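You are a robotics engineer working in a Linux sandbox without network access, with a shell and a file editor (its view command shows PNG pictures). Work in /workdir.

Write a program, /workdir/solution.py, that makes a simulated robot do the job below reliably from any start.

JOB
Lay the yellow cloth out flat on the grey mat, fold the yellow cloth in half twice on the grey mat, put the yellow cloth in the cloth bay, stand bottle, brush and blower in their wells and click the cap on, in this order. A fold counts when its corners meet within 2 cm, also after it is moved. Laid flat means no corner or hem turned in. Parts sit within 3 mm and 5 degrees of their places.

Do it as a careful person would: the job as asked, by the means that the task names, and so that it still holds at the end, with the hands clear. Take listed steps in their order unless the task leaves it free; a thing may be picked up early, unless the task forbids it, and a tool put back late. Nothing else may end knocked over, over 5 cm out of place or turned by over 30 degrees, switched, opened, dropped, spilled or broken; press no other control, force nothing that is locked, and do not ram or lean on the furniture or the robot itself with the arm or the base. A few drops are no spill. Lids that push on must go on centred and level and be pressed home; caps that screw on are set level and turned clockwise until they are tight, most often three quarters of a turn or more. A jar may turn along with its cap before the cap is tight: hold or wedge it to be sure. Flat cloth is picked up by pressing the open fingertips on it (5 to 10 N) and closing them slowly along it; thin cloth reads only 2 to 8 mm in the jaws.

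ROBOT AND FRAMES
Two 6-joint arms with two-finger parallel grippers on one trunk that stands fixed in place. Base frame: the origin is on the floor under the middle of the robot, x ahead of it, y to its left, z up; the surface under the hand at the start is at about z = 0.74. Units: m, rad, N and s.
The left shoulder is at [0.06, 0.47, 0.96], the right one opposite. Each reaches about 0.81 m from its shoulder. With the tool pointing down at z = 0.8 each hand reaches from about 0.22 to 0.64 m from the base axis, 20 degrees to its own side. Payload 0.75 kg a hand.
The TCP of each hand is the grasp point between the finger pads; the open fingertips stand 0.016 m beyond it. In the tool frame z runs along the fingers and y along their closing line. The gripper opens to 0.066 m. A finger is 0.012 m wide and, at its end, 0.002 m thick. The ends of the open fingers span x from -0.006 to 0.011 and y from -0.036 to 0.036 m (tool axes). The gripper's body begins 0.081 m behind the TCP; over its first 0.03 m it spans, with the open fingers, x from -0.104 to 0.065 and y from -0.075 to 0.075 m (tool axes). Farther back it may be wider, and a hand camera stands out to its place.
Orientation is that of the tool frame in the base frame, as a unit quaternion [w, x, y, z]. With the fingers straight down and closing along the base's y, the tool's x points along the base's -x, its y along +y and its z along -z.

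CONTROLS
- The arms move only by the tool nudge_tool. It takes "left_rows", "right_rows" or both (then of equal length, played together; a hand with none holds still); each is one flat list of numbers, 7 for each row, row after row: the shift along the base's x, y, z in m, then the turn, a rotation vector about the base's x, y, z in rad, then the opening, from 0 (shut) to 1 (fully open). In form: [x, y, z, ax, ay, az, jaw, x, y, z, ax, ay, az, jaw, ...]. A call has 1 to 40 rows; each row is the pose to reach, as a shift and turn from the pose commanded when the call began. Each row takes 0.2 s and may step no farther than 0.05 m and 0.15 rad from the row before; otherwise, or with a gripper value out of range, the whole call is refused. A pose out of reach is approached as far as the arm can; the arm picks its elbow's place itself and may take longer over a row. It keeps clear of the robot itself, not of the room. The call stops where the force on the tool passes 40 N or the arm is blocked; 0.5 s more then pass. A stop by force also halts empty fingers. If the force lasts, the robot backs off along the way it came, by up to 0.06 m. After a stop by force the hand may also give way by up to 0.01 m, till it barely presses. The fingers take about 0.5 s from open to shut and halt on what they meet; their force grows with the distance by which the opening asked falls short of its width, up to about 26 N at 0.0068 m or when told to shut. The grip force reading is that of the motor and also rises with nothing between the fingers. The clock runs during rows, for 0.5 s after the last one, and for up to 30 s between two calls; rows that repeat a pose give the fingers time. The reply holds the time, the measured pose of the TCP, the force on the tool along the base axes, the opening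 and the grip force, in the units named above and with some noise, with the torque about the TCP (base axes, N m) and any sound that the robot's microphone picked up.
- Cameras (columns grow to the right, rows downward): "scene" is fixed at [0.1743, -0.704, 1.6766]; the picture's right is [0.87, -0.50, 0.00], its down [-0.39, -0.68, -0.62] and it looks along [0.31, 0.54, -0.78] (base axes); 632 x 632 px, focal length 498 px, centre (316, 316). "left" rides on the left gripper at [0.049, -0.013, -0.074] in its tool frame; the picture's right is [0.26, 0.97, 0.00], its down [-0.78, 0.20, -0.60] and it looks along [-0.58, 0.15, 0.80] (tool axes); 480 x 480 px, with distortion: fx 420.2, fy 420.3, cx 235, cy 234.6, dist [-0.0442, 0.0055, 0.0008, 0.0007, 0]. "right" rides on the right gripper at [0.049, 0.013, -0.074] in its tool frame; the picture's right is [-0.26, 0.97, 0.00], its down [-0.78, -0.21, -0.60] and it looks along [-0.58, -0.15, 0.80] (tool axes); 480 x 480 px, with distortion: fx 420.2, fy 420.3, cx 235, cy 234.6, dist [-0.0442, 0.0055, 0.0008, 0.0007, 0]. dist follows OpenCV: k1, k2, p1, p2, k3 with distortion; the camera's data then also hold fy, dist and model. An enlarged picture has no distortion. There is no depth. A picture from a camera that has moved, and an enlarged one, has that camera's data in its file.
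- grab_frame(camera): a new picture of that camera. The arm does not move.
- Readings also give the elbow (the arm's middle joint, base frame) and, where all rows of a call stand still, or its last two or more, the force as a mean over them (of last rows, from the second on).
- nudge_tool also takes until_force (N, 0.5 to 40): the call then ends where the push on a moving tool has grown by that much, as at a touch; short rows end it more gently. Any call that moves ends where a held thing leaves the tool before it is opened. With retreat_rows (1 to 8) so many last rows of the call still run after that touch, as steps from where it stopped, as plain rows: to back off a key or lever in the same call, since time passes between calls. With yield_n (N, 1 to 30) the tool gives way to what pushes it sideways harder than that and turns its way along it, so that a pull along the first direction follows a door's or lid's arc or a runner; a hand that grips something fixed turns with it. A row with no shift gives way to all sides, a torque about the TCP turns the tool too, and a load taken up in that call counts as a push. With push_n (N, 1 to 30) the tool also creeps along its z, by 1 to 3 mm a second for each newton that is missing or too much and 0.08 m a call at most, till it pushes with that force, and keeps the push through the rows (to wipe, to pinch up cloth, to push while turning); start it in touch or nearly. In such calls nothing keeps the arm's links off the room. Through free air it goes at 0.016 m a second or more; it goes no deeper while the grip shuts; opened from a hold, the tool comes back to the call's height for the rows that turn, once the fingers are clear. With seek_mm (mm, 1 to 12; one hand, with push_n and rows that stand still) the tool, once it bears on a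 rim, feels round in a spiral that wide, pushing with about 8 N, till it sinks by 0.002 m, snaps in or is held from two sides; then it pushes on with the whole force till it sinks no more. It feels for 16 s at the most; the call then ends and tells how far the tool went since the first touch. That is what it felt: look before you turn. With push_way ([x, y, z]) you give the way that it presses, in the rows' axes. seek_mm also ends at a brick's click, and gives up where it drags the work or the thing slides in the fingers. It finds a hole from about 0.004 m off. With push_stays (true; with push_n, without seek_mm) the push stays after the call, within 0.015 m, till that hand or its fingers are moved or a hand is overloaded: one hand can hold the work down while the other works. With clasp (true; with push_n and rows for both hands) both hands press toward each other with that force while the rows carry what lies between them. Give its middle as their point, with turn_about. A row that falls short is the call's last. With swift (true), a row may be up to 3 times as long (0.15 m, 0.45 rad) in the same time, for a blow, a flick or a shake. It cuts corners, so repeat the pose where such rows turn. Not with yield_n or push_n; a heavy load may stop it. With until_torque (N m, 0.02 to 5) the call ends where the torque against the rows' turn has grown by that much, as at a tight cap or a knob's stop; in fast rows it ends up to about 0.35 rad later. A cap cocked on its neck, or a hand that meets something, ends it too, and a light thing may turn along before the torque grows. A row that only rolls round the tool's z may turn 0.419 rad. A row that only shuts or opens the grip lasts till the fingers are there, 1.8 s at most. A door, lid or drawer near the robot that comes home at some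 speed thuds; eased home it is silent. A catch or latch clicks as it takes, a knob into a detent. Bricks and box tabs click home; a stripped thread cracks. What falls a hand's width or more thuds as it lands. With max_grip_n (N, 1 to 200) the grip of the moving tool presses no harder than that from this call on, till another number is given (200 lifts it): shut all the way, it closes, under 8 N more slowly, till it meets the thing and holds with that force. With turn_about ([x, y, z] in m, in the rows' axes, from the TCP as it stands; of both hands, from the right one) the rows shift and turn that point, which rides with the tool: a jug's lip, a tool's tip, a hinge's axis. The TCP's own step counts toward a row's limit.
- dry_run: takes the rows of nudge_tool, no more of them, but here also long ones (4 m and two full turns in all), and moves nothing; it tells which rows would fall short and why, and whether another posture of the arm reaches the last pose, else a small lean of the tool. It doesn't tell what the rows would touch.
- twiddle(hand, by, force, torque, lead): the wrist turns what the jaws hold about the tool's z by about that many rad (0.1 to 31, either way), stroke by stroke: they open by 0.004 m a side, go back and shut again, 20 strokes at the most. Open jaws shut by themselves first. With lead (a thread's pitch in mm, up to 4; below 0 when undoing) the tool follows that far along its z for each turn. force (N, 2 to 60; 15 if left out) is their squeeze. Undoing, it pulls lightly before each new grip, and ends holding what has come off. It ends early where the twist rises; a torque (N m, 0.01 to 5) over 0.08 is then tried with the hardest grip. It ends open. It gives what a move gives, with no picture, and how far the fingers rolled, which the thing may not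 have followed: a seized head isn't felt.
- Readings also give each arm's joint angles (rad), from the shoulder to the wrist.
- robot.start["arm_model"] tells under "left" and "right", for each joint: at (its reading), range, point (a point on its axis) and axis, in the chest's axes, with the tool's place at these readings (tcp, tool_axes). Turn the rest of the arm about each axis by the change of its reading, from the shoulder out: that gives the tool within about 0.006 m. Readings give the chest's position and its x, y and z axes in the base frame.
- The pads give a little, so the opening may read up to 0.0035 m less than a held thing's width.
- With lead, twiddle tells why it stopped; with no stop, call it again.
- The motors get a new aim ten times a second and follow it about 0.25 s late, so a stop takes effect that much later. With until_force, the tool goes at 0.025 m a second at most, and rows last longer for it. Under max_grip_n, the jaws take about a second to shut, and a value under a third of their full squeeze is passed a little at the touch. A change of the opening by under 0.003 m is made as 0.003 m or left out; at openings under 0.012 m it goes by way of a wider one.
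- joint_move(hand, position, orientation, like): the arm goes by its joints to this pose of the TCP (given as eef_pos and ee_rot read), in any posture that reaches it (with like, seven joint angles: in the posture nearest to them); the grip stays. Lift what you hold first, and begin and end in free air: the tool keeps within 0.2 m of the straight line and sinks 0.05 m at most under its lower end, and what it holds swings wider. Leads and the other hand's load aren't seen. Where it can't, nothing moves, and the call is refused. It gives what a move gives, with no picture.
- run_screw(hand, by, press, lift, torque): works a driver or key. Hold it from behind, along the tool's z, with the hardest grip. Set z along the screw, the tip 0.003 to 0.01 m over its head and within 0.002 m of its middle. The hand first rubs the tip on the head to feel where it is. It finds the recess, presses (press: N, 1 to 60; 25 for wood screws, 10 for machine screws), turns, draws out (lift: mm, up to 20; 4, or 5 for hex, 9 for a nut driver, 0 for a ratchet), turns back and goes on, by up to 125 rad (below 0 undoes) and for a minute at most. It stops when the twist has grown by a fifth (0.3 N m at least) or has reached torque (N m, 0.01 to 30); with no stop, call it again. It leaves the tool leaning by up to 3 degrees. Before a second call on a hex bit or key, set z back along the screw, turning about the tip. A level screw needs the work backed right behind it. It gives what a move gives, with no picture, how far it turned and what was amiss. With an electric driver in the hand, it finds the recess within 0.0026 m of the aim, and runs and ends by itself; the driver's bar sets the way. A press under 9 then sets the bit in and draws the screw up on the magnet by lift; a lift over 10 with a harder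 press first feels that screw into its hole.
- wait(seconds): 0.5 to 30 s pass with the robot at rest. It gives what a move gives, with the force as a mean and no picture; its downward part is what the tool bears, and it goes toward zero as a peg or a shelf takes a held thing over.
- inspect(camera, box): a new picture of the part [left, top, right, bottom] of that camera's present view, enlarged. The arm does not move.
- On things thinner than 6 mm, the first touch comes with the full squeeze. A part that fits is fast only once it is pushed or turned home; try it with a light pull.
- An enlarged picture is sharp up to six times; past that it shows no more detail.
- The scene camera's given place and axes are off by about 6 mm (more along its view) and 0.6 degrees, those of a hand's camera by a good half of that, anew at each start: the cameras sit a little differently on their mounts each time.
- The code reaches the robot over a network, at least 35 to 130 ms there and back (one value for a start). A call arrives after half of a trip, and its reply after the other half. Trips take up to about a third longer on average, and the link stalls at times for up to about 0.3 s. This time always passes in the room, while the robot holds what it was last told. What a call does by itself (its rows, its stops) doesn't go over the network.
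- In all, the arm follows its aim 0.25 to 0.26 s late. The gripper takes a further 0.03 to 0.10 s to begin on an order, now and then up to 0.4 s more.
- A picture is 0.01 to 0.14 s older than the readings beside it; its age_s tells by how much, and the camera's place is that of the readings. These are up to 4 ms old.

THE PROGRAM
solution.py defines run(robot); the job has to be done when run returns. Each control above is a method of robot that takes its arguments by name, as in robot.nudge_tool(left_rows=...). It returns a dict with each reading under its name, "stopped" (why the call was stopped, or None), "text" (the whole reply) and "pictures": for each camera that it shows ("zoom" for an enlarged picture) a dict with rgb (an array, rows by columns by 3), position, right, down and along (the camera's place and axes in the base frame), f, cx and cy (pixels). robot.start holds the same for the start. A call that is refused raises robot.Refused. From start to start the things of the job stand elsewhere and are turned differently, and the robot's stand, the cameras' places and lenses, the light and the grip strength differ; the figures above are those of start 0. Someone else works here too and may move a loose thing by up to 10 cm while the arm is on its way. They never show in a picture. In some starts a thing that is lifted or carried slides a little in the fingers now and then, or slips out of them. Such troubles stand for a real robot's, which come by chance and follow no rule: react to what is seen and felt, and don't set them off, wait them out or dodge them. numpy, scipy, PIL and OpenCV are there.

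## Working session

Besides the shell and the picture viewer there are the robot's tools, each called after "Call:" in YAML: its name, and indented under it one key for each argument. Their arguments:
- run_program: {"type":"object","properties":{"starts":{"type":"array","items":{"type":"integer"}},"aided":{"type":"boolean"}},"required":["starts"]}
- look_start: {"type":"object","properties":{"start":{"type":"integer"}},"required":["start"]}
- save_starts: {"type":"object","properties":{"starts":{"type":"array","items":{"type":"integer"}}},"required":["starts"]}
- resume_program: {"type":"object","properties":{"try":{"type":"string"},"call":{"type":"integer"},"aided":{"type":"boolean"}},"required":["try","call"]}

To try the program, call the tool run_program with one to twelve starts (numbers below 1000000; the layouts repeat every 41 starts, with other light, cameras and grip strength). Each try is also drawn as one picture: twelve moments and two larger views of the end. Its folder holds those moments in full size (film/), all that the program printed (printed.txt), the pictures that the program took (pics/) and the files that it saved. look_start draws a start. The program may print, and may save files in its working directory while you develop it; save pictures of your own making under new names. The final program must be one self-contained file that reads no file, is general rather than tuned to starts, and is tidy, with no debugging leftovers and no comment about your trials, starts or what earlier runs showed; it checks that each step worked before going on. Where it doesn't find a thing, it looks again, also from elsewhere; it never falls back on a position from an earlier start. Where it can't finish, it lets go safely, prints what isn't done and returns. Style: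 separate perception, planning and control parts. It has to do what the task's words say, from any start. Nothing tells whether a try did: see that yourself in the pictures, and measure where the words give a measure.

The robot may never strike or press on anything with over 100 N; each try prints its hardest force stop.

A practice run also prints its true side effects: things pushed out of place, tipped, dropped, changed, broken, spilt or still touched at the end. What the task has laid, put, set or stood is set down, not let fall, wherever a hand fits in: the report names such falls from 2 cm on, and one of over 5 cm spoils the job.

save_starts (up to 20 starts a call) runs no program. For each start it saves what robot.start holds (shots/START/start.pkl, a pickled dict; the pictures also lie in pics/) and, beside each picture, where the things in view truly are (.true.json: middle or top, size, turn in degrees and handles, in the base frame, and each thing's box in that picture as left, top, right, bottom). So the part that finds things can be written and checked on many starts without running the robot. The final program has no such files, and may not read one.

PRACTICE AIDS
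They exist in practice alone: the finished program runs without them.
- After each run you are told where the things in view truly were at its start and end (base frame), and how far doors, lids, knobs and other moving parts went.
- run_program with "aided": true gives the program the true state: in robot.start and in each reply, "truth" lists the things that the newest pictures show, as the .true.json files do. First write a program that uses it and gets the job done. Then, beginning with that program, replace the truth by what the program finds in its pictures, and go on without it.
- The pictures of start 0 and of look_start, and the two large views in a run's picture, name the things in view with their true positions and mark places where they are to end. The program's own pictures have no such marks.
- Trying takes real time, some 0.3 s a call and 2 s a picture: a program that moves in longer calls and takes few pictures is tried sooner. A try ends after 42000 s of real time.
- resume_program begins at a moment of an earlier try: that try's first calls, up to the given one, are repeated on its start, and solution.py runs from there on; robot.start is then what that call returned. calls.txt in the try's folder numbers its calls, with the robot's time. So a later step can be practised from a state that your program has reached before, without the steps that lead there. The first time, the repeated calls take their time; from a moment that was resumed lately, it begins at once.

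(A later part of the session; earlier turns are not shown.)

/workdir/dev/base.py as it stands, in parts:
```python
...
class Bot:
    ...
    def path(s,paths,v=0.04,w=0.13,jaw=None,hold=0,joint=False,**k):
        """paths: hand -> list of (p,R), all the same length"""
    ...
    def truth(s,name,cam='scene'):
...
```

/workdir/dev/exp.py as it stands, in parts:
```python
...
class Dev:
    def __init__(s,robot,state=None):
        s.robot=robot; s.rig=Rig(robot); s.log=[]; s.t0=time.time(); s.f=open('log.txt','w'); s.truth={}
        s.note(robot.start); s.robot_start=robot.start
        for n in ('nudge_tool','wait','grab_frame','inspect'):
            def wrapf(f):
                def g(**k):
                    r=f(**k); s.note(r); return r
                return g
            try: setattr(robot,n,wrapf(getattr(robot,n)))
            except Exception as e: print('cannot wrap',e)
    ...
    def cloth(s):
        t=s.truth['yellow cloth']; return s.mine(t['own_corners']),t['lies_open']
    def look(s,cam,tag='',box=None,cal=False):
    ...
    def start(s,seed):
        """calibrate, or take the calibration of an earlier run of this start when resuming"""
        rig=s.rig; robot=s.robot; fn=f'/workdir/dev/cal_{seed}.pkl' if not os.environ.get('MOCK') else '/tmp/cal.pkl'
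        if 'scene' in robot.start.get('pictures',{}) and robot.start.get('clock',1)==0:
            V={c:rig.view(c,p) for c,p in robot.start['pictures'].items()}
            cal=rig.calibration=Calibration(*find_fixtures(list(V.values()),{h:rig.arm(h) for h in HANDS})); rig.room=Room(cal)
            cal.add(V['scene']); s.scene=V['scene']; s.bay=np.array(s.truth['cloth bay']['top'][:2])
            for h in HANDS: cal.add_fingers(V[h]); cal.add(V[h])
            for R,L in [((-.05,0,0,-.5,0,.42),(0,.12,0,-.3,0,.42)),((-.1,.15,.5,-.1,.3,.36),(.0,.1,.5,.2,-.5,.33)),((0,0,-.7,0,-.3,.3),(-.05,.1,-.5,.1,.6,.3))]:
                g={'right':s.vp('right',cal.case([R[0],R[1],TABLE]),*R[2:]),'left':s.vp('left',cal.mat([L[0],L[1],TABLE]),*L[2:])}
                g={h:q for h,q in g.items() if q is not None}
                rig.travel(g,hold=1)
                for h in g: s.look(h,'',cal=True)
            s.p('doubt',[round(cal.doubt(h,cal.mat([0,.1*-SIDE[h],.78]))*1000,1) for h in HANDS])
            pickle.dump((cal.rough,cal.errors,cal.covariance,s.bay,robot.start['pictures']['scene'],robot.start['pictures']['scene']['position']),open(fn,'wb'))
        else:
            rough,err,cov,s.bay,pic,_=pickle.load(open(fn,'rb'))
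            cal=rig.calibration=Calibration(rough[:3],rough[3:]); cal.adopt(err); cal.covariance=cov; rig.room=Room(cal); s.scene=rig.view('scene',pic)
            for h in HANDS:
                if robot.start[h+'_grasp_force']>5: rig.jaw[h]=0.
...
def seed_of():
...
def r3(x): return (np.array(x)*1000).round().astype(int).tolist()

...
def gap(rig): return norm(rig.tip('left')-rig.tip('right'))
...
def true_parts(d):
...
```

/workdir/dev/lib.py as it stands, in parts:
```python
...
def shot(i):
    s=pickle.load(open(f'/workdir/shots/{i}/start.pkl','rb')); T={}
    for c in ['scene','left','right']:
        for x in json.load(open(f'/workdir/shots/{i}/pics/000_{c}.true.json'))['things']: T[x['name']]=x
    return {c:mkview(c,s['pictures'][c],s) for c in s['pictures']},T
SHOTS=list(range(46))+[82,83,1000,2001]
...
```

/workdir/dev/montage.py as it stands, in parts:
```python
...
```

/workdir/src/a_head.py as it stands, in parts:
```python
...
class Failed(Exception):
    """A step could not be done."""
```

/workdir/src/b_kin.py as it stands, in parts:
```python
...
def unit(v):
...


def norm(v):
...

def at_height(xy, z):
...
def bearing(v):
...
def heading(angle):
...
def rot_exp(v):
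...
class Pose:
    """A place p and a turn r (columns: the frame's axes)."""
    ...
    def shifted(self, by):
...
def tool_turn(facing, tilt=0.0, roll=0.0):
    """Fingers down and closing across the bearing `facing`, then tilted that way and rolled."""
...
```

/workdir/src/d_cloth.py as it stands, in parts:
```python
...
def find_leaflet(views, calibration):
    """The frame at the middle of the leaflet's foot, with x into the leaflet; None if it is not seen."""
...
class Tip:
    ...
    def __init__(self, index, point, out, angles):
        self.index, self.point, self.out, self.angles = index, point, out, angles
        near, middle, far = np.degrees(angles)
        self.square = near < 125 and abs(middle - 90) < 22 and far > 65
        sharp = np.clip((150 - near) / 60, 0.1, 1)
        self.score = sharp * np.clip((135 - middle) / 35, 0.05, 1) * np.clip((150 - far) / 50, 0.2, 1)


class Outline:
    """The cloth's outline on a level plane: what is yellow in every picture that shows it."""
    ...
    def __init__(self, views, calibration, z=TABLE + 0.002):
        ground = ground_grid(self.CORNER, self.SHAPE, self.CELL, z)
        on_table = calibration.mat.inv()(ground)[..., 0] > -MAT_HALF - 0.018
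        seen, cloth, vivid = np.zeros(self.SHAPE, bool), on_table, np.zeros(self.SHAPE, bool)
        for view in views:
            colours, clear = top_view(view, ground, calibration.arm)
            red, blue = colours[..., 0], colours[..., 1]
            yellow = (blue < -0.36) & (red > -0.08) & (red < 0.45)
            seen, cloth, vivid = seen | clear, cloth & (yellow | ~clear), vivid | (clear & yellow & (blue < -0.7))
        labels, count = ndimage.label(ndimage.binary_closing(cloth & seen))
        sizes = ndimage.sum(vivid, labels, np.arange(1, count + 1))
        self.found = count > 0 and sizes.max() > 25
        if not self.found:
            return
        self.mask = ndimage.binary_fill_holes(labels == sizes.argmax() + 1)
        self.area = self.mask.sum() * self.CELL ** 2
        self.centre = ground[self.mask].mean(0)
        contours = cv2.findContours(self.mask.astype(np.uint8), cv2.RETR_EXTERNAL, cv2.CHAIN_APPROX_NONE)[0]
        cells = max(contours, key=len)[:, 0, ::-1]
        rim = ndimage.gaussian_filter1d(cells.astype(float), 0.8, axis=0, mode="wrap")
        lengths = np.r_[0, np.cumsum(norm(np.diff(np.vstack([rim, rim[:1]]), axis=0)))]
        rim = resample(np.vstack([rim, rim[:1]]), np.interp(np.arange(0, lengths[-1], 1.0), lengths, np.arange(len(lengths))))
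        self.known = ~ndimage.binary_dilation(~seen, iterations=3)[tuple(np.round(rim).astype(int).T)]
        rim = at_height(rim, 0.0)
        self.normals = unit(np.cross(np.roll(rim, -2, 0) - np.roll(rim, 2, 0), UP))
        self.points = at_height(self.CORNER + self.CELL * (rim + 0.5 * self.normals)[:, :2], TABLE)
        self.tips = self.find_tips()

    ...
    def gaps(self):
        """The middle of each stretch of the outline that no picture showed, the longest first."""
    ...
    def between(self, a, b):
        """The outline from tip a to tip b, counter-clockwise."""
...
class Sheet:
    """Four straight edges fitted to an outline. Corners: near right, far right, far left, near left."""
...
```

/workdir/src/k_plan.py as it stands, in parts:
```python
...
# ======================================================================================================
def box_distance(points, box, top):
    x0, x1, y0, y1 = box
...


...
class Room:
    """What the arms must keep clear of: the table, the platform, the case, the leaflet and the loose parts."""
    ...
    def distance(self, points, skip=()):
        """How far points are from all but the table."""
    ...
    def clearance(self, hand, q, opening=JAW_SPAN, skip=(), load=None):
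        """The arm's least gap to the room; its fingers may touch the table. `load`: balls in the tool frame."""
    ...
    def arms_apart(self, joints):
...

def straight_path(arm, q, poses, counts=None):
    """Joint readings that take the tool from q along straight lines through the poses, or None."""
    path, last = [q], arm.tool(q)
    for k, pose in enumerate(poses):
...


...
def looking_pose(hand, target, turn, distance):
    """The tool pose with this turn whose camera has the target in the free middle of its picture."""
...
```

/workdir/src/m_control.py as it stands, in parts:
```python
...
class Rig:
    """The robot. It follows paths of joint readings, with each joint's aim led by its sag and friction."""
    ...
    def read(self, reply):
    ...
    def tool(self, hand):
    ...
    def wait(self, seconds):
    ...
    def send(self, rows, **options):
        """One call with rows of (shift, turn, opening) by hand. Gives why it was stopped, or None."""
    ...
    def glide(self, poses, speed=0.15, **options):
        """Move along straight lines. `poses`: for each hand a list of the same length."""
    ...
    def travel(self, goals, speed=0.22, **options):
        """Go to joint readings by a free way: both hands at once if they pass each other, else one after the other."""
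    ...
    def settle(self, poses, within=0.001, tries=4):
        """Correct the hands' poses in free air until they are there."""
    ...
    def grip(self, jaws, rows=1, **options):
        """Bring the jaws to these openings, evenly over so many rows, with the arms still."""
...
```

View /workdir/dev/m1.png

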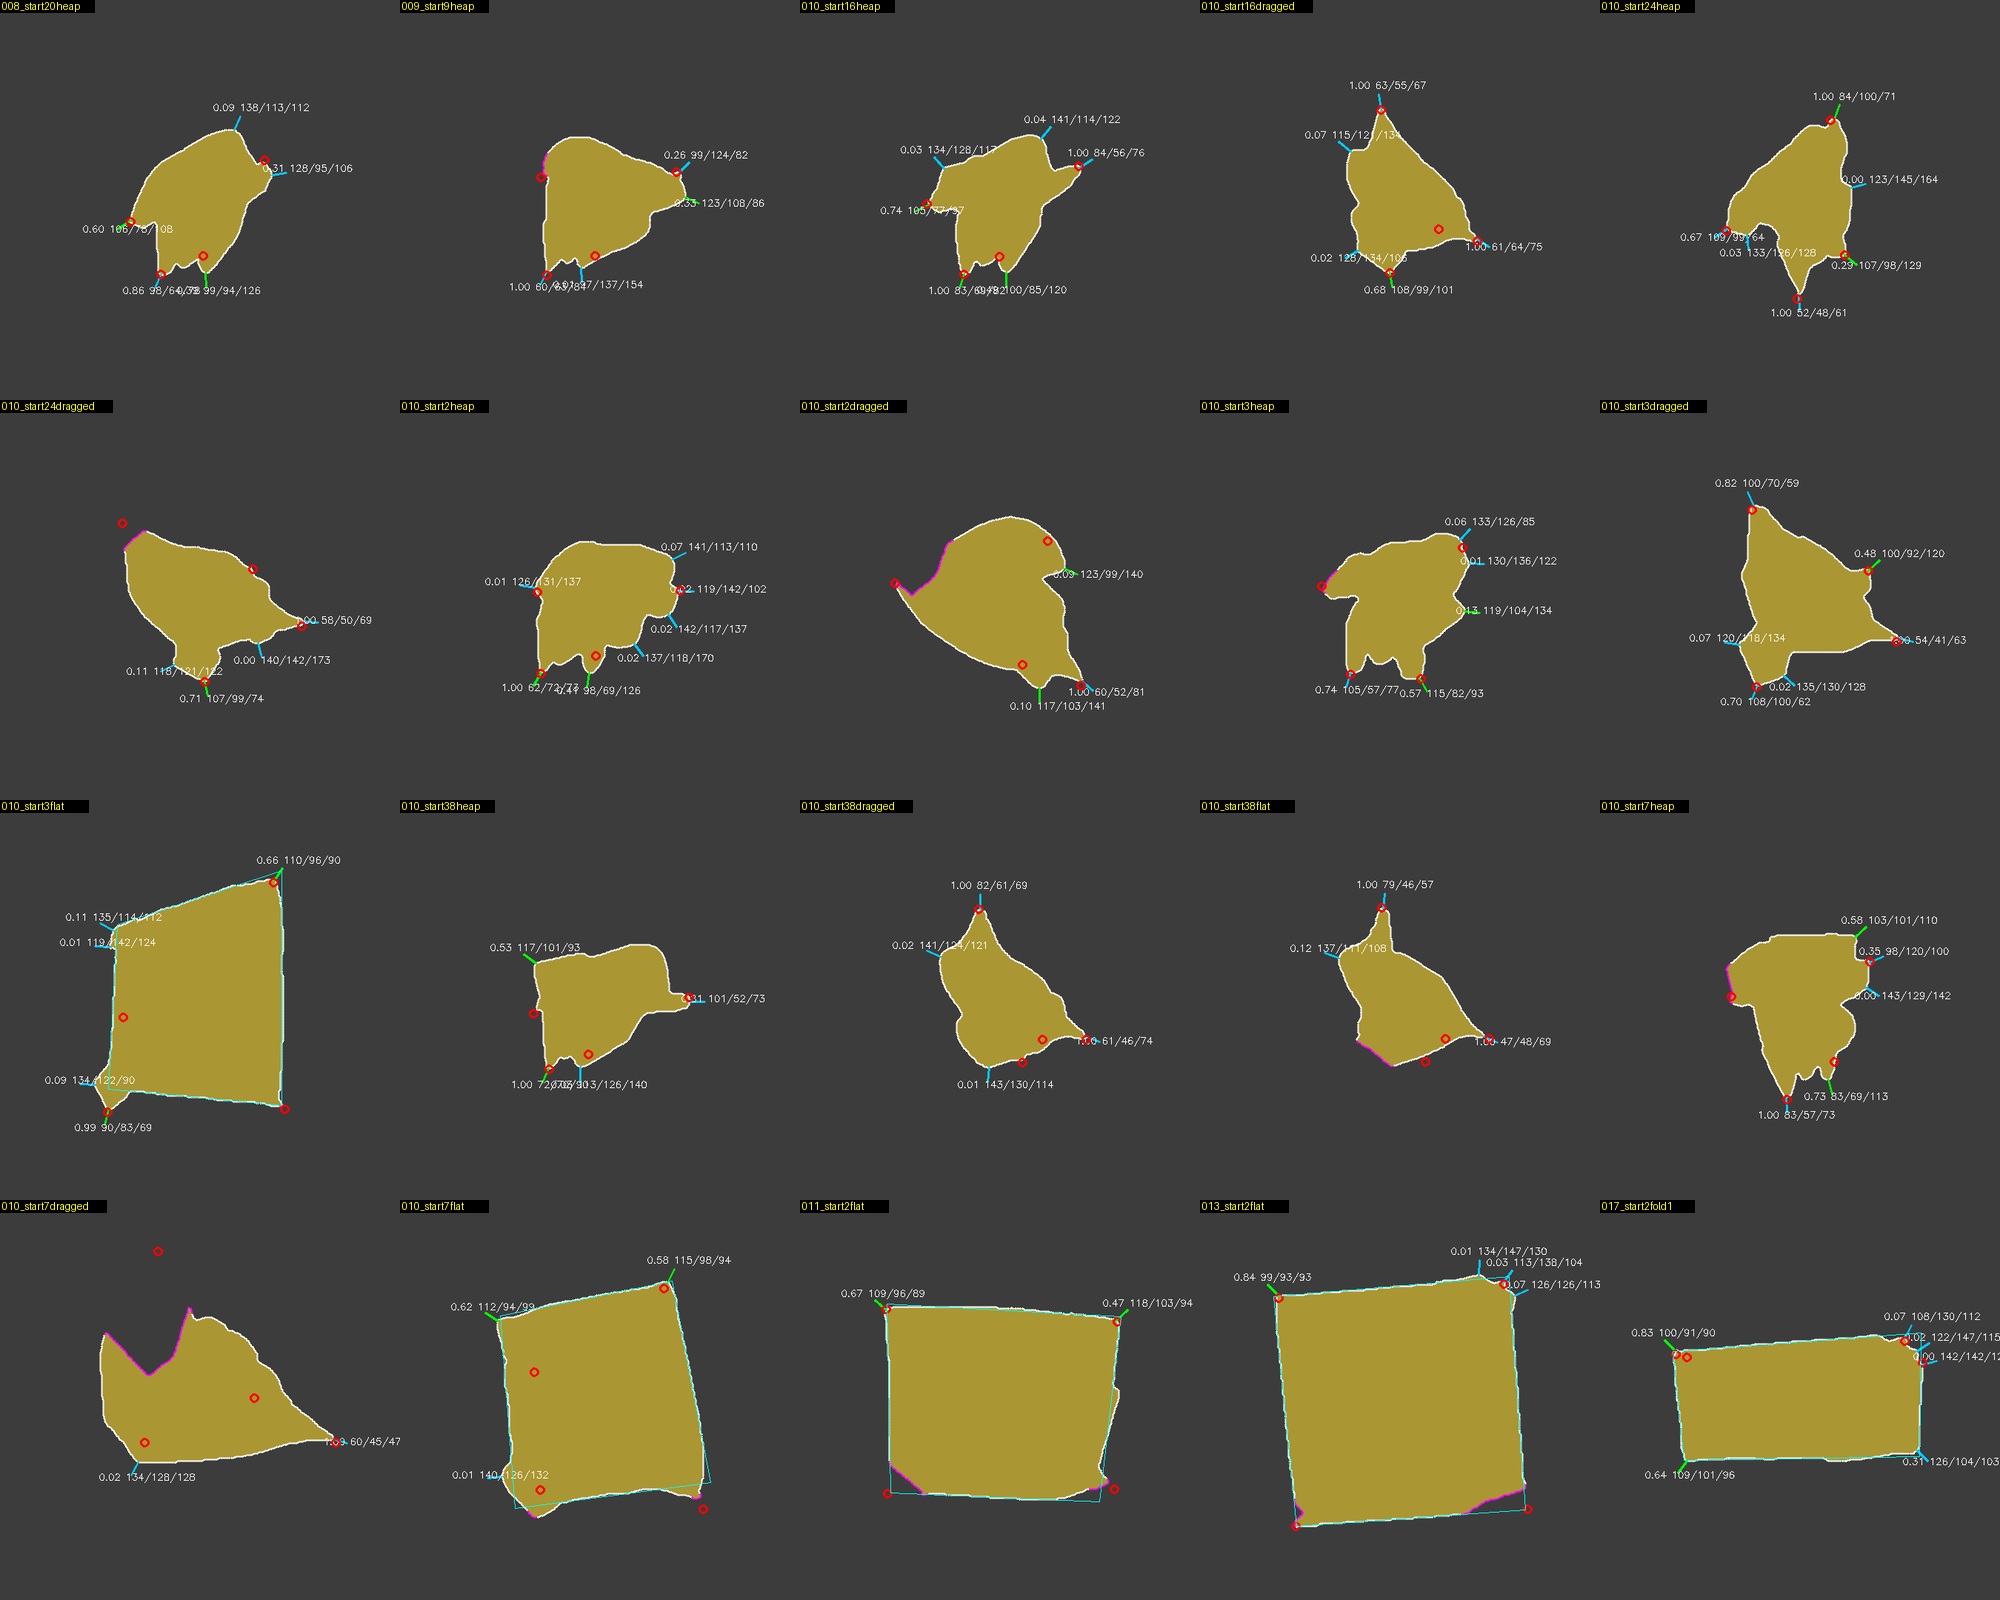

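```bash
cd /workdir; python - <<'EOF'
p='/workdir/src/d_cloth.py'; s=open(p).read()
s=s.replace("sharp = np.clip((150 - near) / 60, 0.1, 1)","sharp = np.clip((150 - near) / 45, 0.1, 1)")
s=s.replace("""        rim = at_height(rim, 0.0)
        self.normals = unit(np.cross(np.roll(rim, -2, 0) - np.roll(rim, 2, 0), UP))
        self.points = at_height(self.CORNER + self.CELL * (rim + 0.5 * self.normals)[:, :2], TABLE)
""","""        self.points = at_height(self.CORNER + self.CELL * rim, TABLE)
""")
s+='''
    def size_error(self, deep, wide):
        return np.abs(self.sides - [deep, wide, deep, wide]).max()
'''
open(p,'w').write(s)
p='/workdir/src/k_plan.py'; s=open(p).read()
s=s.replace('''

def straight_path(''','''
    def admits(self, hand, pose, opening, margin=0.01, joints=None, **options):
        """The joint readings for a pose that is well within reach and clear, also of the other arm's `joints`."""
        arm = self.calibration.arm[hand]
        q = arm.joints(pose)
        if q is None or arm.joints(pose.shifted(0.012 * unit(at_height(pose.p - SHOULDER[hand], 0)))) is None:
            return None
        if joints is not None and self.arms_apart({**joints, hand: q}) < ARM_GAP:
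            return None
        return q if self.clearance(hand, q, opening, **options) >= margin else None


def straight_path(''',1)
s=s.replace("def box_distance(",'''ARM_GAP = 0.03
LEVEL = np.zeros(3)
AHEAD, LEFTWARD = heading(0), heading(np.pi / 2)


def box_distance(''',1)
s+='''

def plan_view(room, hand, target, distance, joints=None, swing=0.0, tilt=-0.3, roll=0.0, load=None):
    """Joint readings from which the hand's camera sees the target, as nearly as asked as the arm can; or None."""
    options = sorted(((abs(more) + 0.6 * abs(turn) + 5 * nearer, more, turn, nearer) for nearer in (0, 0.06, 0.12)
                      for more in (0, -0.15, 0.15, 0.3, 0.45, 0.6, 0.8, 1.0) for turn in (0, 0.4, -0.4, 0.9, -0.9)))
    for _, more, turn, nearer in options:
        facing = bearing(target - SHOULDER[hand]) + swing + turn
        pose = looking_pose(hand, target, tool_turn(facing, tilt + more, roll), max(distance - nearer, 0.17))
        q = room.admits(hand, pose, JAW_SPAN, 0.035, joints, load=load)
        if q is not None and pose.p[2] > TABLE + 0.06:
            return q
    return None


def resting_joints(room, hand):
    return room.calibration.arm[hand].joints(Pose([0.36, -0.42 * SIDE[hand], 1.07], tool_turn(0.0)))
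'''
open(p,'w').write(s)
EOF
cat > src/l_plan_cloth.py <<'EOF'
# ======================================================================================================
# Planning: holding and laying the cloth
# ======================================================================================================
LEANS = np.array([LEVEL] + [size * heading(k * np.pi / 6) for size in np.arange(0.08, 1.15, 0.08) for k in range(12)])


class Hold:
    """Where the fingertips are, the bearing that the hand faces, and the level vector that its fingers lean to."""

    def __init__(self, tip, facing, lean=LEVEL):
        self.tip, self.facing, self.lean = np.asarray(tip, float), facing, lean
        turn = rot_exp(np.cross(lean, UP)) @ tool_turn(facing)
        self.pose = Pose(self.tip - turn @ TIP, turn)

    @staticmethod
    def of(hand, pose):
        level = at_height(pose.r[:, 2], 0)
        lean = unit(level) * np.arctan2(norm(level), -pose.r[2, 2])
        home = bearing(pose.p - SHOULDER[hand])
        facing = bearing(-rot_exp(np.cross(UP, lean)) @ pose.r[:, 0])
        return Hold(pose(TIP), home + wrap(facing - home), lean)

    def at(self, tip, lean=None):
        return Hold(tip, self.facing, self.lean if lean is None else lean)

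    def towards(self, other, t):
        return Hold(*(a + t * (b - a) for a, b in zip((self.tip, self.facing, self.lean), (other.tip, other.facing, other.lean))))


def plan_pinch(room, hand, point, facing, slop=0.0, turn=0.0, joints=None, both_ways=True):
    """A hold with both fingertips level at the point, and its cost; None if there is none.

    The hand faces `facing` or its opposite within `slop`, and must be able to turn by `turn` afterwards."""
    home, options = bearing(point - SHOULDER[hand]), []
    for flip in (0, np.pi) if both_ways else (0,):
        for off in 0.15 * np.arange(-int(slop / 0.15), int(slop / 0.15) + 1):
            roll = wrap(facing + flip + off - home)
            twist = 0.12 * (abs(roll) + abs(roll + turn)) + 2 * max(0, abs(roll) - 2.2, abs(roll + turn) - 2.2)
            options += [(2 * abs(off) + abs(tilt) + twist, home + roll, tilt) for tilt in np.arange(-0.6, 0.85, 0.1)]
    for cost, facing, tilt in sorted(options):
        hold = Hold(point, facing, tilt * heading(facing))
        if all(room.admits(hand, pose, 0.045, 0.008, joints) is not None for pose in (hold.pose, hover_over(hold))):
            return hold, cost
    return None


def hover_over(hold):
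    return hold.pose.shifted(-0.05 * hold.pose.r[:, 2])


def plan_tip_pinch(room, hand, tip, across, turn=0.0, joints=None):
    """Pinch a tip from its two sides, or else along it with the outer finger just beyond it."""
    if across:
        return plan_pinch(room, hand, tip.point - 0.018 * tip.out, bearing(tip.out), 0.95, turn, joints)
    return plan_pinch(room, hand, tip.point - 0.011 * tip.out, bearing(tip.out) + np.pi / 2, 0.5, turn, joints)


def clear_hold(room, hand, hold, last=LEVEL, joints=None):
    """The hold, leaned no more than reach and clearance need; with the added lean and the joint readings."""
    for extra in LEANS[np.argsort(norm(LEANS) + 0.5 * norm(LEANS - last))]:
        leaned = hold.at(hold.tip, hold.lean + extra)
        q = room.admits(hand, leaned.pose, 0.022, 0.008, joints)
        if q is not None:
            return leaned, extra, q
    raise Failed(f"the {hand} hand cannot hold the cloth there")


def plan_carry(room, joints, stages):
    """Poses that take the hands from their joint readings through stages of holds."""
    last = {hand: Hold.of(hand, room.calibration.arm[hand].tool(joints[hand])) for hand in stages[0]}
    poses, extras = {hand: [] for hand in last}, {hand: LEVEL for hand in last}
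    for stage in stages:
        steps = 1 + int(max(max(norm(hold.tip - last[hand].tip) / 0.05, abs(hold.facing - last[hand].facing) / 0.4)
                            for hand, hold in stage.items()))
        for t in np.arange(1, steps + 1) / steps:
            holds = {hand: last[hand].towards(hold, t) for hand, hold in stage.items()}
            middle = np.mean([hold.tip for hold in holds.values()], 0)
            for apart in np.arange(0, 0.9, 0.12):
                found = {hand: clear_hold(room, hand, hold.at(hold.tip, hold.lean + apart * unit(at_height(middle - hold.tip, 0))),
                                          extras[hand], joints if len(holds) == 1 else None) for hand, hold in holds.items()}
                if len(holds) == 1 or room.arms_apart({hand: found[hand][2] for hand in HANDS}) >= ARM_GAP:
                    break
            for hand, (hold, extras[hand], _) in found.items():
                poses[hand].append(hold.pose)
        last = stage
    return poses


def lay_stages(ends, way, length, travel, fullness=1.6):
    """Stages that lay cloth, hanging `length` below the fingertips, along `way` and keep it taut meanwhile."""
    angles = np.linspace(0, np.pi / 2, 9)
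    curve = [(0.0, 1 + 0.025 / length)] + [(0.06 + 0.94 * np.sin(a) ** (2 / fullness), abs(np.cos(a)) ** (2 / fullness)) for a in angles]
    return [{hand: end.at(end.tip - travel * (1 - along) * way + high * length * UP, end.lean * max(0, 1 - high))
             for hand, end in ends.items()} for along, high in curve]


def choose_pair(room, outline):
    """The two tips that most likely end one edge of the cloth and that the hands can take, by hand; or None."""
    options = []
    for a in outline.tips:
        for b in outline.tips:
            edge, span = outline.between(a, b), norm(b.point - a.point)
            if not 0.23 < span < 0.345 or len(edge) * outline.CELL > 1.2 * span:
                continue
            bulge = np.abs((edge - a.point) @ np.cross(unit(b.point - a.point), UP)).max()
            quality = (a.score * b.score * (1 + 0.3 * a.square + 0.3 * b.square) * np.clip((span - 0.2) / 0.1, 0, 1)
                       * np.exp(-(bulge / 0.04) ** 2))
            options += [(quality, {"left": a, "right": b}), (quality, {"left": b, "right": a})]
    best = (0.12, None)
    for quality, tips in options:
        turn = wrap(np.pi / 2 - bearing(tips["left"].point - tips["right"].point))
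        if abs(turn) < 2.0 and quality > best[0]:
            plans = [plan_tip_pinch(room, hand, tip, not tip.square, turn) for hand, tip in tips.items()]
            if None not in plans and room.arms_apart({hand: room.calibration.arm[hand].joints(plan[0].pose)
                                                      for hand, plan in zip(tips, plans)}) > ARM_GAP:
                value = quality * np.exp(-0.12 * (abs(turn) + plans[0][1] + plans[1][1]))
                best = max(best, (value, tips), key=lambda option: option[0])
    return best[1]


def cloth_place(room):
    """Where the flat cloth's middle is to lie: on the mat, short of the leaflet, and where both hands reach."""
    mat = room.calibration.mat
    place = np.array([-0.02, np.clip(mat.inv()(np.array([mat.p[0], -0.08, 0]))[1], -0.027, 0.027), TABLE])
    far_corners = mat(place + [[CLOTH_SIDE / 2, side * CLOTH_SIDE / 2, 0] for side in (1, -1)])
    place[0] -= np.clip(room.leaflet.inv()(far_corners)[:, 0].max() + 0.04, 0, 0.013)
    return mat(place)
EOF
cat >> src/m_control.py <<'EOF'

    def sight(self, targets, distance, **how):
        """Pictures of a target from each named hand. They also improve the calibration."""
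        goals = {}
        for hand, target in targets.items():
            others = {**self.joints, **goals} if goals or len(targets) == 1 else None
            goal = plan_view(self.room, hand, target, distance, others, load=self.load[hand], **how)
            if goal is not None:
                goals[hand] = goal
        self.travel(goals, hold=1, jaws={hand: 1.0 for hand in goals if self.load[hand] is None})
        views = [self.look(hand) for hand in goals]
        for view in views:
            self.calibration.add(view)
        return views

    def rest(self, *hands):
        self.travel({hand: resting_joints(self.room, hand) for hand in hands})
EOF
cat > src/n_cloth.py <<'EOF'
# ======================================================================================================
# Control: the cloth
# ======================================================================================================
class ClothWork:
    """Spreads, folds and stows the cloth. Each fold is made by lifting the cloth along its middle."""

    def __init__(self, rig):
        self.rig, self.room, self.calibration = rig, rig.room, rig.calibration
        self.middle = self.calibration.mat([0.0, 0.3, TABLE])  # where the cloth is looked for first
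        self.held = {}  # by hand: the bearing that the held tip points to, from the bearing that the hand faces

    # ------------------------------------------------------------------------------------------ looking
    def outline(self, hands=HANDS, distance=0.46, z=TABLE + 0.002):
        """The cloth's outline, from as many pictures as it takes to see all round it."""
        rig, views = self.rig, []
        elsewhere = [self.calibration.mat([x, y, TABLE]) for x, y in ((0, 0), (0, 0.35), (0, -0.3), (0, 0.6), (0.25, 0.35))]
        targets = {hand: self.middle - 0.03 * unit(at_height(self.middle - SHOULDER[hand], 0)) for hand in hands}
        for tries in range(8):
            views += rig.sight(targets, distance, swing=0.4 * (tries % 3 - 1) * (tries > 1))
            outline = Outline(views, self.calibration, z)
            if not outline.found and not elsewhere:
                break
            wanted = [elsewhere.pop(0)] if not outline.found else [
                gap for gap in outline.gaps() if all(norm(gap - rig.tip(hand)) > 0.12 for hand in self.held)]
            if outline.found:
                self.middle = outline.centre
                if not wanted or tries >= 3:
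                    return outline
            targets = {min(hands, key=lambda hand: norm(point - SHOULDER[hand])): point for point in wanted[::-1]}
        raise Failed("the cloth is not to be seen")

    # ------------------------------------------------------------------------------------------ holding
    def holds(self):
        return {hand: Hold.of(hand, self.rig.tool(hand)) for hand in self.held}

    def grips(self, hand):
        return self.rig.opening[hand] > 0.0006

    def approach(self, holds):
        """Bring the open hands over their pinches; a hand with nothing to do gets out of the way."""
        goals = {hand: self.rig.arm(hand).joints(hover_over(hold)) for hand, hold in holds.items()}
        goals.update({hand: resting_joints(self.room, hand) for hand in HANDS if hand not in holds and hand not in self.held})
        self.rig.travel(goals, hold=1, jaws={hand: 1.0 for hand in holds})

    def pinch(self, holds, jaws, push=6.0):
        """Press the fingertips down and close them."""
        rig = self.rig
        rig.glide({hand: [hold.pose.shifted(0.016 * UP)] for hand, hold in holds.items()}, 0.08, jaws=jaws)
        rig.settle({hand: hold.pose.shifted(0.013 * UP) for hand, hold in holds.items()}, 0.002, 2)
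        rig.glide({hand: [hold.pose.shifted(0.002 * UP)] for hand, hold in holds.items()}, 0.05)
        rig.grip(jaws, 3, push_n=push, push_way=[0, 0, -1])
        for _ in range(2):
            closing = {hand: [(1e-4 * (k % 2) * UP, LEVEL, max(0, rig.jaw[hand] * (3 - k) / 4)) for k in range(6)] for hand in holds}
            if not rig.send(closing):
                break
        self.held.update({hand: 0.0 for hand in holds})
        if not all(self.grips(hand) for hand in holds):
            raise Failed("a pinch came up empty")

    def pinch_tips(self, tips, across, turn=0.0):
        """Pinch tips of the cloth, after a close look at each."""
        rig = self.rig
        joints = rig.joints if self.held else None
        plans = {hand: plan_tip_pinch(self.room, hand, tip, across[hand], turn, joints) for hand, tip in tips.items()}
        if None in plans.values():
            raise Failed("a corner is out of reach")
        holds = {hand: plan[0] for hand, plan in plans.items()}
        self.approach(holds)
        for hand, tip in tips.items():
            close = Outline([rig.look(hand)], self.calibration)
            near = [other for other in (close.tips if close.found else []) if norm(other.point - tip.point) < 0.03]
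            if near:
                shift = min(near, key=lambda other: norm(other.point - tip.point) - 0.01 * other.score).point - tip.point
                holds[hand] = holds[hand].at(holds[hand].tip + shift)
            elif not close.found or norm(close.points - tip.point).min() > 0.02:
                raise Failed("the corner is no longer there")
        self.pinch(holds, {hand: 0.7 if across[hand] else 0.47 for hand in holds})
        self.held.update({hand: bearing(tip.out) - holds[hand].facing for hand, tip in tips.items()})

    def carry(self, stages, speed=0.14):
        """Move the holding hands through stages; fails if the cloth leaves one of them."""
        rig = self.rig
        poses = plan_carry(self.room, rig.joints, stages)
        for _ in range(3):
            stopped = rig.glide(poses, speed)
            if not all(self.grips(hand) for hand in poses):
                raise Failed("the cloth slipped out")
            if not stopped:
                return
            reached = np.sum([[rig.tool(hand).gap(pose)[0] for pose in way] for hand, way in poses.items()], 0).argmin()
            poses = {hand: way[min(reached + 1, len(way) - 1):] for hand, way in poses.items()}
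        raise Failed("the hands were stopped: " + stopped)

    def lay(self, ends, way, length, travel, fullness=1.6):
        """Lift the cloth clear, and lay it along `way` until the hands are at `ends`."""
        ends = {hand: clear_hold(self.room, hand, end)[0] for hand, end in ends.items()}
        stages = lay_stages(ends, way, length, travel, fullness)
        halfway = {hand: hold.towards(stages[0][hand], 0.3) for hand, hold in self.holds().items()}
        self.carry([{hand: hold.at(at_height(hold.tip, stages[0][hand].tip[2])) for hand, hold in halfway.items()}, stages[0]])
        self.rig.wait(0.8)
        self.carry(stages[1:], 0.11)

    def release(self, jaw, away=LEVEL):
        """Open the holding hands and draw them back along their fingers."""
        rig, hands = self.rig, list(self.held)
        self.held = {}
        rig.grip({hand: jaw for hand in hands}, 2)
        backs = {hand: rig.tool(hand).shifted(away - 0.03 * rig.tool(hand).r[:, 2]) for hand in hands}
        rig.glide({hand: [back, back.shifted(-0.025 * back.r[:, 2])] for hand, back in backs.items()}, 0.08)

    def put_down(self):
        """After a failure: lower what is still held to the table, and let go."""
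        empty = {hand: self.held.pop(hand) for hand in list(self.held) if not self.grips(hand)}
        if empty:
            self.rig.grip({hand: 0.5 for hand in empty})
            self.rig.glide({hand: [self.rig.tool(hand).shifted(-0.05 * self.rig.tool(hand).r[:, 2])] for hand in empty})
        if len(self.held) == 1:
            self.rig.rest(*(hand for hand in HANDS if hand not in self.held))
        holds = self.holds()
        if holds:
            middle = np.mean([hold.tip for hold in holds.values()], 0)
            height = middle[2] - TABLE
            goal = np.array([self.calibration.mat.p[0] - 0.1, 0.0, 0.0])
            shift = at_height(goal - middle, 0) * min(1.0, height / 0.1) if height > 0.03 else LEVEL
            self.carry([{hand: hold.at(at_height(hold.tip + shift, TABLE + 0.012)) for hand, hold in holds.items()}])
            self.release(0.6)

    # ---------------------------------------------------------------------------------------- spreading
    def span(self):
        return norm(self.rig.tip("left") - self.rig.tip("right"))

    def corner_holds(self, middle, way, span, height):
        """Holds for two corners that lead the cloth along `way`, each hand turned as its corner would have it."""
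        holds = {}
        for hand, hold in self.holds().items():
            tip = at_height(middle - SIDE[hand] * span / 2 * LEFTWARD, TABLE + height)
            facing = hold.facing + wrap(bearing(way - SIDE[hand] * LEFTWARD) - hold.facing - self.held[hand])
            home = bearing(tip - SHOULDER[hand])
            holds[hand] = Hold(tip, np.clip(facing, home - 2.2, home + 2.2))
        return holds

    def take_from_heap(self, outline):
        """Take the likeliest corner with the right hand, draw it out, and take a second one with the left."""
        rig, mat = self.rig, self.calibration.mat
        options = [(tip.score * np.exp(-0.3 * plan[1]) * (1.3 if hand == "right" else 1), hand, tip)
                   for tip in outline.tips for hand in HANDS for plan in [plan_tip_pinch(self.room, hand, tip, True)] if plan]
        if not options:
            raise Failed("no corner of the cloth is in reach")
        _, hand, tip = max(options, key=lambda option: option[0])
        self.pinch_tips({hand: tip}, {hand: True})
        place = np.array([mat.p[0] - 0.08, -0.03, TABLE])
        if hand == "left":
            self.drag("left", place + 0.012 * UP, self.first_lift)
            self.release(0.6)
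            out = heading(Hold.of("left", rig.tool("left")).facing + bearing(tip.out) - self.pinched_facing)
            self.middle = place + 0.12 * LEFTWARD
            tip = min(self.outline(["left"], 0.4).tips, key=lambda other: norm(other.point - place) - 0.03 * other.score)
            self.pinch_tips({"right": tip}, {"right": True})
        self.drag("right", place - 0.07 * LEFTWARD + 0.07 * UP, 0.07, 0.5 * LEFTWARD)
        self.middle = place + 0.08 * LEFTWARD
        outline, held = self.outline(["left"], 0.42), at_height(rig.tip("right"), TABLE)
        options = [(tip.score * np.exp(-0.3 * plan[1] - (max(0, apart - 0.2) / 0.12) ** 2), tip) for tip in outline.tips
                   for apart in [norm(tip.point - held)] if apart > 0.09
                   for plan in [plan_tip_pinch(self.room, "left", tip, True, 0.0, rig.joints)] if plan]
        if not options:
            raise Failed("no second corner is in reach")
        tip = max(options, key=lambda option: option[0])[1]
        self.pinch_tips({"left": tip}, {"left": True})
        return outline

    def drag(self, hand, goal, lift, lean=LEVEL):
        """Lift a held tip and draw it to the goal, where it points to the right."""
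        hold = self.holds()[hand]
        self.pinched_facing = hold.facing
        home = bearing(goal - SHOULDER[hand])
        end = Hold(goal, np.clip(hold.facing + wrap(-np.pi / 2 - hold.facing - self.held[hand]), home - 1.9, home + 1.9), lean)
        ways = [hold.towards(end, t) for t in (0.25, 0.7)]
        self.carry([{hand: way.at(at_height(way.tip, TABLE + lift))} for way in ways] + [{hand: end}])

    def stretch(self, middle, way):
        """Draw the two held corners apart until the cloth between them is taut. Gives their distance."""
        self.carry([self.corner_holds(middle, way, max(0.2, min(self.span(), 0.27)), 0.1)])
        for _ in range(10):
            before = self.span()
            self.rig.grip({"left": 0.0}, 10, push_n=3, push_way=[0, 1, 0])
            if not all(self.grips(hand) for hand in HANDS):
                raise Failed("the cloth slipped out")
            if self.span() < before + 0.006 or self.span() > 0.35:
                break
        return self.span()

    def spread_once(self, outline):
        """Take two corners, let the cloth hang from them, and lay it."""
        tips = choose_pair(self.room, outline) if outline.area > 0.4 * CLOTH_SIDE ** 2 else None
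        clean = tips is not None and all(tip.square for tip in tips.values())
        if tips is None:
            outline = self.take_from_heap(outline)
        else:
            turn = wrap(np.pi / 2 - bearing(tips["left"].point - tips["right"].point))
            self.pinch_tips(tips, {hand: not tip.square for hand, tip in tips.items()}, turn)
        left, right = (self.rig.tip(hand) for hand in HANDS)
        way = AHEAD * (1 if np.cross(left - right, outline.centre - right)[2] > 0 else -1)
        middle = cloth_place(self.room)
        if not clean:
            middle[1] = -0.02
        span = self.span()
        if not clean or span < 0.275:
            span = self.stretch(middle - 0.05 * AHEAD - 0.04 * LEFTWARD, way) - 0.008
        if span > 0.335:
            raise Failed("the two corners are opposite ones")
        ends = self.corner_holds(middle + (CLOTH_SIDE / 2 - 0.012) * way, way, span - 0.003, 0.006)
        start = max(ends["left"].tip[0] - 0.335 * way[0], PLATFORM_FRONT + 0.035)
        self.lay(ends, way, 0.29, min(0.335, abs(ends["left"].tip[0] - start)))
        self.release(0.5)
        self.middle = middle

    def lies_flat(self, outline):
        if outline.area < 0.92 * CLOTH_SIDE ** 2:
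            return False
        sheet = Sheet(outline)
        on_mat = np.abs(self.calibration.mat.inv()(outline.points)[:, :2]).max() < MAT_HALF + 0.002
        return on_mat and sheet.size_error(CLOTH_SIDE, CLOTH_SIDE) < 0.018 and sheet.ragged < 0.012 and sheet.blunt.max() < 0.016

    def spread(self):
        """Lay the cloth again and again until it is flat on the mat. Gives its edges."""
        for _ in range(self.rounds):
            outline = self.outline()
            if self.lies_flat(outline):
                return Sheet(outline)
            try:
                self.spread_once(outline)
            except Failed as trouble:
                print("spreading:", trouble)
                self.put_down()
        raise Failed("the cloth does not lie flat")

    # ------------------------------------------------------------------------------------------ folding
    def plan_pinches(self, points, facings, both_ways=True):
        plans = {hand: plan_pinch(self.room, hand, point, facings[hand], both_ways=both_ways) for hand, point in points.items()}
        if None in plans.values():
            raise Failed("the cloth is out of reach")
        return {hand: plan[0] for hand, plan in plans.items()}

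    def fold_first(self, sheet):
        """Pinch the middles of the left and right edges, lift, and lay both halves towards the robot."""
        near_right, far_right, far_left, near_left = sheet.corners
        edges = {"left": (near_left + far_left) / 2, "right": (near_right + far_right) / 2}
        points = {hand: edge + SIDE[hand] * 0.011 * sheet.across + self.lead_1 * sheet.ahead for hand, edge in edges.items()}
        holds = self.plan_pinches(points, {hand: bearing(SIDE[hand] * sheet.across) for hand in HANDS}, False)
        self.approach(holds)
        self.pinch(holds, {hand: self.jaw_1 for hand in HANDS})
        span, middle = self.span(), cloth_place(self.room)
        crease = at_height(middle - 0.06 * AHEAD, TABLE + 0.008)
        ends = {hand: Hold(crease - SIDE[hand] * span / 2 * LEFTWARD, SIDE[hand] * np.pi / 2, self.lean_1 * AHEAD) for hand in HANDS}
        self.lay(ends, -AHEAD, 0.135, self.travel_1, self.full_1)
        self.release(0.2, -0.008 * AHEAD)
        self.middle = at_height(crease + 0.06 * AHEAD, TABLE)

    def fold_second(self, strip):
        """Pinch the strip's middle with the right hand, lift, and lay both halves to the right."""
        point = strip.centre + self.bias_2 * strip.ahead + self.lead_2 * strip.across
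        holds = self.plan_pinches({"right": point}, {"right": bearing(strip.ahead)}, False)
        self.approach(holds)
        self.pinch(holds, {"right": self.jaw_2}, 8.0)
        mat = self.calibration.mat
        end = Hold(mat([-0.02, -0.09, TABLE + 0.01]), 0.0, self.lean_2 * LEFTWARD)
        self.lay({"right": end}, -LEFTWARD, 0.125, self.travel_2, self.full_2)
        self.release(0.25, -0.008 * LEFTWARD)
        self.middle = at_height(end.tip + 0.06 * LEFTWARD, TABLE)

    def stow(self, square):
        """Pinch the folded cloth at its last crease, and lay it in the bay."""
        crease = (square.corners[0] + square.corners[1]) / 2
        facing = bearing(square.across if self.stow_along else square.ahead)
        holds = self.plan_pinches({"right": crease + (0.011 if self.stow_along else 0.012) * square.across}, {"right": facing}, False)
        self.approach(holds)
        self.pinch(holds, {"right": 0.55}, 8.0)
        case, hold = self.calibration.case, self.holds()["right"]
        self.carry([{"right": hold.at(hold.tip + 0.02 * square.across + 0.07 * UP)}, {"right": hold.at(hold.tip + 0.06 * square.across + 0.17 * UP)}])
        turn = wrap(bearing(case.r[:, 1]) - bearing(square.across))
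        end = Hold(case([0.0, -0.064, BAY_FLOOR + 0.012]), hold.facing + turn, 0.3 * case.r[:, 1])
        self.lay({"right": end}, -case.r[:, 1], 0.15, 0.175, 1.8)
        self.release(0.3)
        self.middle = case([0, 0, TABLE])
EOF
cat > dev/devrun.py <<'EOF'
"""logging harness around src"""
import sys,time,traceback; sys.path.insert(0,'/workdir/dev')
from exp import *
import lib
class Log:
    def __init__(s,robot):
        s.robot=robot; s.truth={}; s.L=[]; s.t0=time.time(); s.f=open('log.txt','w'); s.clock=0; s.n=0; s.stage='start'; s.rig=None; s.events=[]
        s.note(robot.start)
        for n in ('nudge_tool','wait','grab_frame','inspect'):
            def wrapf(f):
                def g(**k):
                    r=f(**k); s.n+=1; s.note(r); return r
                return g
            setattr(robot,n,wrapf(getattr(robot,n)))
        look=Rig.look
        def look2(rig,cam,box=None):
            v=look(rig,cam,box); s.L.append(dict(v=v,stage=s.stage,n=s.n,clock=s.clock,truth=dict(s.truth))); return v
        Rig.look=look2
    def note(s,r):
        s.clock=r.get('clock',s.clock)
        for t in r.get('truth') or []: s.truth[t['name']]=t
        if r.get('stopped'): s.p('STOP',r['stopped'])
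    def p(s,*a): print('[%d %.0f]'%(s.n,s.clock),*a,file=s.f,flush=True)
    def P(s,*a): s.p(*a); print('[%.0f]'%s.clock,*a)
    def mine(s,p): return s.rig.calibration.case(np.array(p)-np.r_[s.bay,0])
    def cloth(s):
        t=s.truth['yellow cloth']; return s.mine(t['own_corners']),t['lies_open']
    def wrap(s,cls,name,after=None,before=None):
        f=getattr(cls,name)
        def g(self,*a,**k):
            if before: before(self,*a,**k)
            try: r=f(self,*a,**k)
            except Exception as e: s.p(name,'raised',repr(e)); raise
            if after: after(self,r,*a,**k)
            return r
        setattr(cls,name,g)
    def zoom(s,c,r=.3):
        v=s.scene; px=v.project(c); h=min(r*v.focal[0]/norm(c-v.pose.p),315); px=np.clip(px,h,631-h)
        return s.rig.look('scene',[px[0]-h,px[1]-h,px[0]+h,px[1]+h])
    def save(s):
        out=[]
        for e in s.L:
            d=e['v'].__dict__.copy(); d['pose']=(d['pose'].p,d['pose'].r); d['read']=(d['read'].p,d['read'].r); d['rgb']=cv2.imencode('.png',d['rgb'])[1].tobytes()
            out.append({**{k:v for k,v in e.items() if k!='v'},'view':d})
        cal=s.rig.calibration; lf=s.rig.room.leaflet
        pickle.dump(dict(L=out,cal=(cal.rough,cal.errors,cal.covariance),bay=getattr(s,'bay',None),events=s.events,leaflet=(lf.p,lf.r)),open('dev.pkl','wb'))
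        print('real',round(time.time()-s.t0))
def load_dev(run):
    D=pickle.load(open(f'/workdir/runs/{run}/dev.pkl','rb'))
    cal=Calibration(D['cal'][0][:3],D['cal'][0][3:]); cal.adopt(D['cal'][1]); cal.covariance=D['cal'][2]; D['cal']=cal
    for e in D['L']:
        v=View.__new__(View); v.__dict__.update(e['view']); v.pose=Pose(*v.pose); v.read=Pose(*v.read); v.rgb=cv2.imdecode(np.frombuffer(v.rgb,np.uint8),1); e['v']=v
    D['mine']=lambda p: cal.case(np.array(p)-np.r_[D['bay'],0])
    return D
def dev_start(d,rig):
    robot=d.robot; d.rig=rig
    V={c:rig.view(c,p) for c,p in robot.start['pictures'].items()}
    cal=rig.calibration=Calibration(*find_fixtures(list(V.values()),{h:rig.arm(h) for h in HANDS})); rig.room=Room(cal)
    cal.add(V['scene']); d.scene=V['scene']; d.bay=np.array(d.truth['cloth bay']['top'][:2])
    for h in HANDS: cal.add_fingers(V[h]); cal.add(V[h])
    views=list(V.values())
    for R,L in [((-.05,0,0,-.5,0,.42),(0,.12,0,-.3,0,.42)),((-.1,.15,.5,-.1,.3,.36),(.0,.1,.5,.2,-.5,.33)),((0,0,-.7,0,-.3,.3),(-.05,.1,-.5,.1,.6,.3)),((0,.3,.3,.2,-.6,.3),(0,.2,-.2,-.2,-.3,.4))]:
        g={'right':plan_view(rig.room,'right',cal.case([R[0],R[1],TABLE]),R[5],None,*R[2:5])}
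        g['left']=plan_view(rig.room,'left',cal.mat([L[0],L[1],TABLE]),L[5],{**rig.joints,**g} if g['right'] is not None else None,*L[2:5])
        g={h:q for h,q in g.items() if q is not None}
        rig.travel(g,hold=1)
        for h in g: views.append(rig.look(h)); cal.add(views[-1])
    lf=find_leaflet(views,cal)
    if lf is not None: rig.room.leaflet,rig.room.leaflet_half=lf,LEAFLET_HALF+.02
    d.p('doubt',[round(cal.doubt(h,cal.mat([0,.1*-SIDE[h],.78]))*1000,1) for h in HANDS],'leaflet',None if lf is None else (r3(cal.mat.inv()(lf.p)),round(np.degrees(bearing(lf.r[:,0])))))
    true_parts(d)
def watch_cloth(d):
    def state(): C,o=d.cloth(); return r3(C),o
    def held(w): 
        C=d.cloth()[0]; return {h[0]:(int(norm(C-w.rig.tip(h)).argmin()),r3(norm(C-w.rig.tip(h)).min()),r3(w.rig.tip(h)),w.rig.opening[h]) for h in w.held}
    def after_outline(w,o,*a,**k):
        C,op=d.cloth(); d.events.append(dict(kind='outline',stage=d.stage,n=d.n,points=o.points,known=o.known,centre=o.centre,area=o.area,C=C,open=op,tips=[(t.index,t.point,t.out,t.angles) for t in o.tips]))
        d.p('outline area %.2f'%(o.area/CLOTH_SIDE**2),state(),[(round(t.score,2),int(norm(C-t.point).argmin()),r3(norm((C-t.point)[:,:2]).min())) for t in o.tips if t.score>.2])
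        if o.area>.2*CLOTH_SIDE**2 and (o.area>.85*CLOTH_SIDE**2 or d.stage!='spread'):
            sh=Sheet(o); d.p('   sheet',r3(sh.sides),'ragged',r3(sh.ragged),'blunt',r3(sh.blunt),'true sides',r3(norm(C-np.roll(C,-1,0))))
    d.wrap(ClothWork,'outline',after_outline)
    d.wrap(ClothWork,'pinch',lambda w,r,*a,**k:d.p('pinched',held(w),state()),lambda w,holds,jaws,*a:d.p('pinch',{h[0]:(r3(x.tip),round(x.facing,2),round(norm(x.lean),2),jaws[h]) for h,x in holds.items()},state()))
    d.wrap(ClothWork,'carry',lambda w,r,*a,**k:d.p('carried',held(w),state()))
    d.wrap(ClothWork,'stretch',lambda w,r,*a,**k:d.p('stretched',r3(r),held(w)))
    d.wrap(ClothWork,'release',lambda w,r,*a,**k:d.p('released',state()))
    def hang(rig,r,*a,**k):
        if d.work.held: d.p('hang',held(d.work),state()); d.zoom(np.mean([rig.tip(h) for h in d.work.held],0)-.1*UP,.27)
    d.wrap(Rig,'wait',hang)
def misses(C):
    D=norm(C[:,None]-C[None]); return r3(D[np.triu_indices(4,1)])
EOF
python - <<'EOF'
p='/workdir/src/n_cloth.py'; s=open(p).read()
s=s.replace("""            out = heading(Hold.of("left", rig.tool("left")).facing + bearing(tip.out) - self.pinched_facing)\n""","").replace("        self.pinched_facing = hold.facing\n","")
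open(p,'w').write(s)
EOF
cat > solution.py <<'EOF'
import sys; sys.path.insert(0,'/workdir/dev')
from devrun import *
def run(robot):
    d=Log(robot); rig=Rig(robot); seed=seed_of(); rng=np.random.default_rng(seed)
    try:
        dev_start(d,rig); w=d.work=ClothWork(rig); watch_cloth(d)
        V=dict(rounds=5,first_lift=[.04,.1,.16][seed%3],lead_1=0,jaw_1=.5,lean_1=[.45,.8][seed%2],travel_1=[.175,.21][seed//2%2],full_1=1.8,bias_2=.012,lead_2=0.,jaw_2=[.8,.6][seed//2%2],lean_2=[.45,.8][seed%2],travel_2=[.17,.23][seed//4%2],full_2=1.8,stow_along=seed%2==0)
        w.__dict__.update(V); d.p(V)
        d.stage='spread'; sheet=w.spread(); d.P('flat',d.cloth()[1])
        d.stage='fold1'; w.fold_first(sheet); o=w.outline(distance=.38); d.P('fold1',misses(d.cloth()[0]))
        d.stage='fold2'; w.fold_second(Sheet(o)); o=w.outline(distance=.3); d.P('fold2',misses(d.cloth()[0]))
        d.stage='stow'; w.stow(Sheet(o)); o=w.outline(['right'],.3,BAY_FLOOR+.004); d.P('stow',misses(d.cloth()[0]))
    except Exception as e:
        d.P('ENDED',repr(e),[(f.name,f.lineno) for f in traceback.extract_tb(sys.exc_info()[2])[1:] if f.name!='g'][-4:])
    finally: d.save()
EOF
```

```text
(no output)
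```

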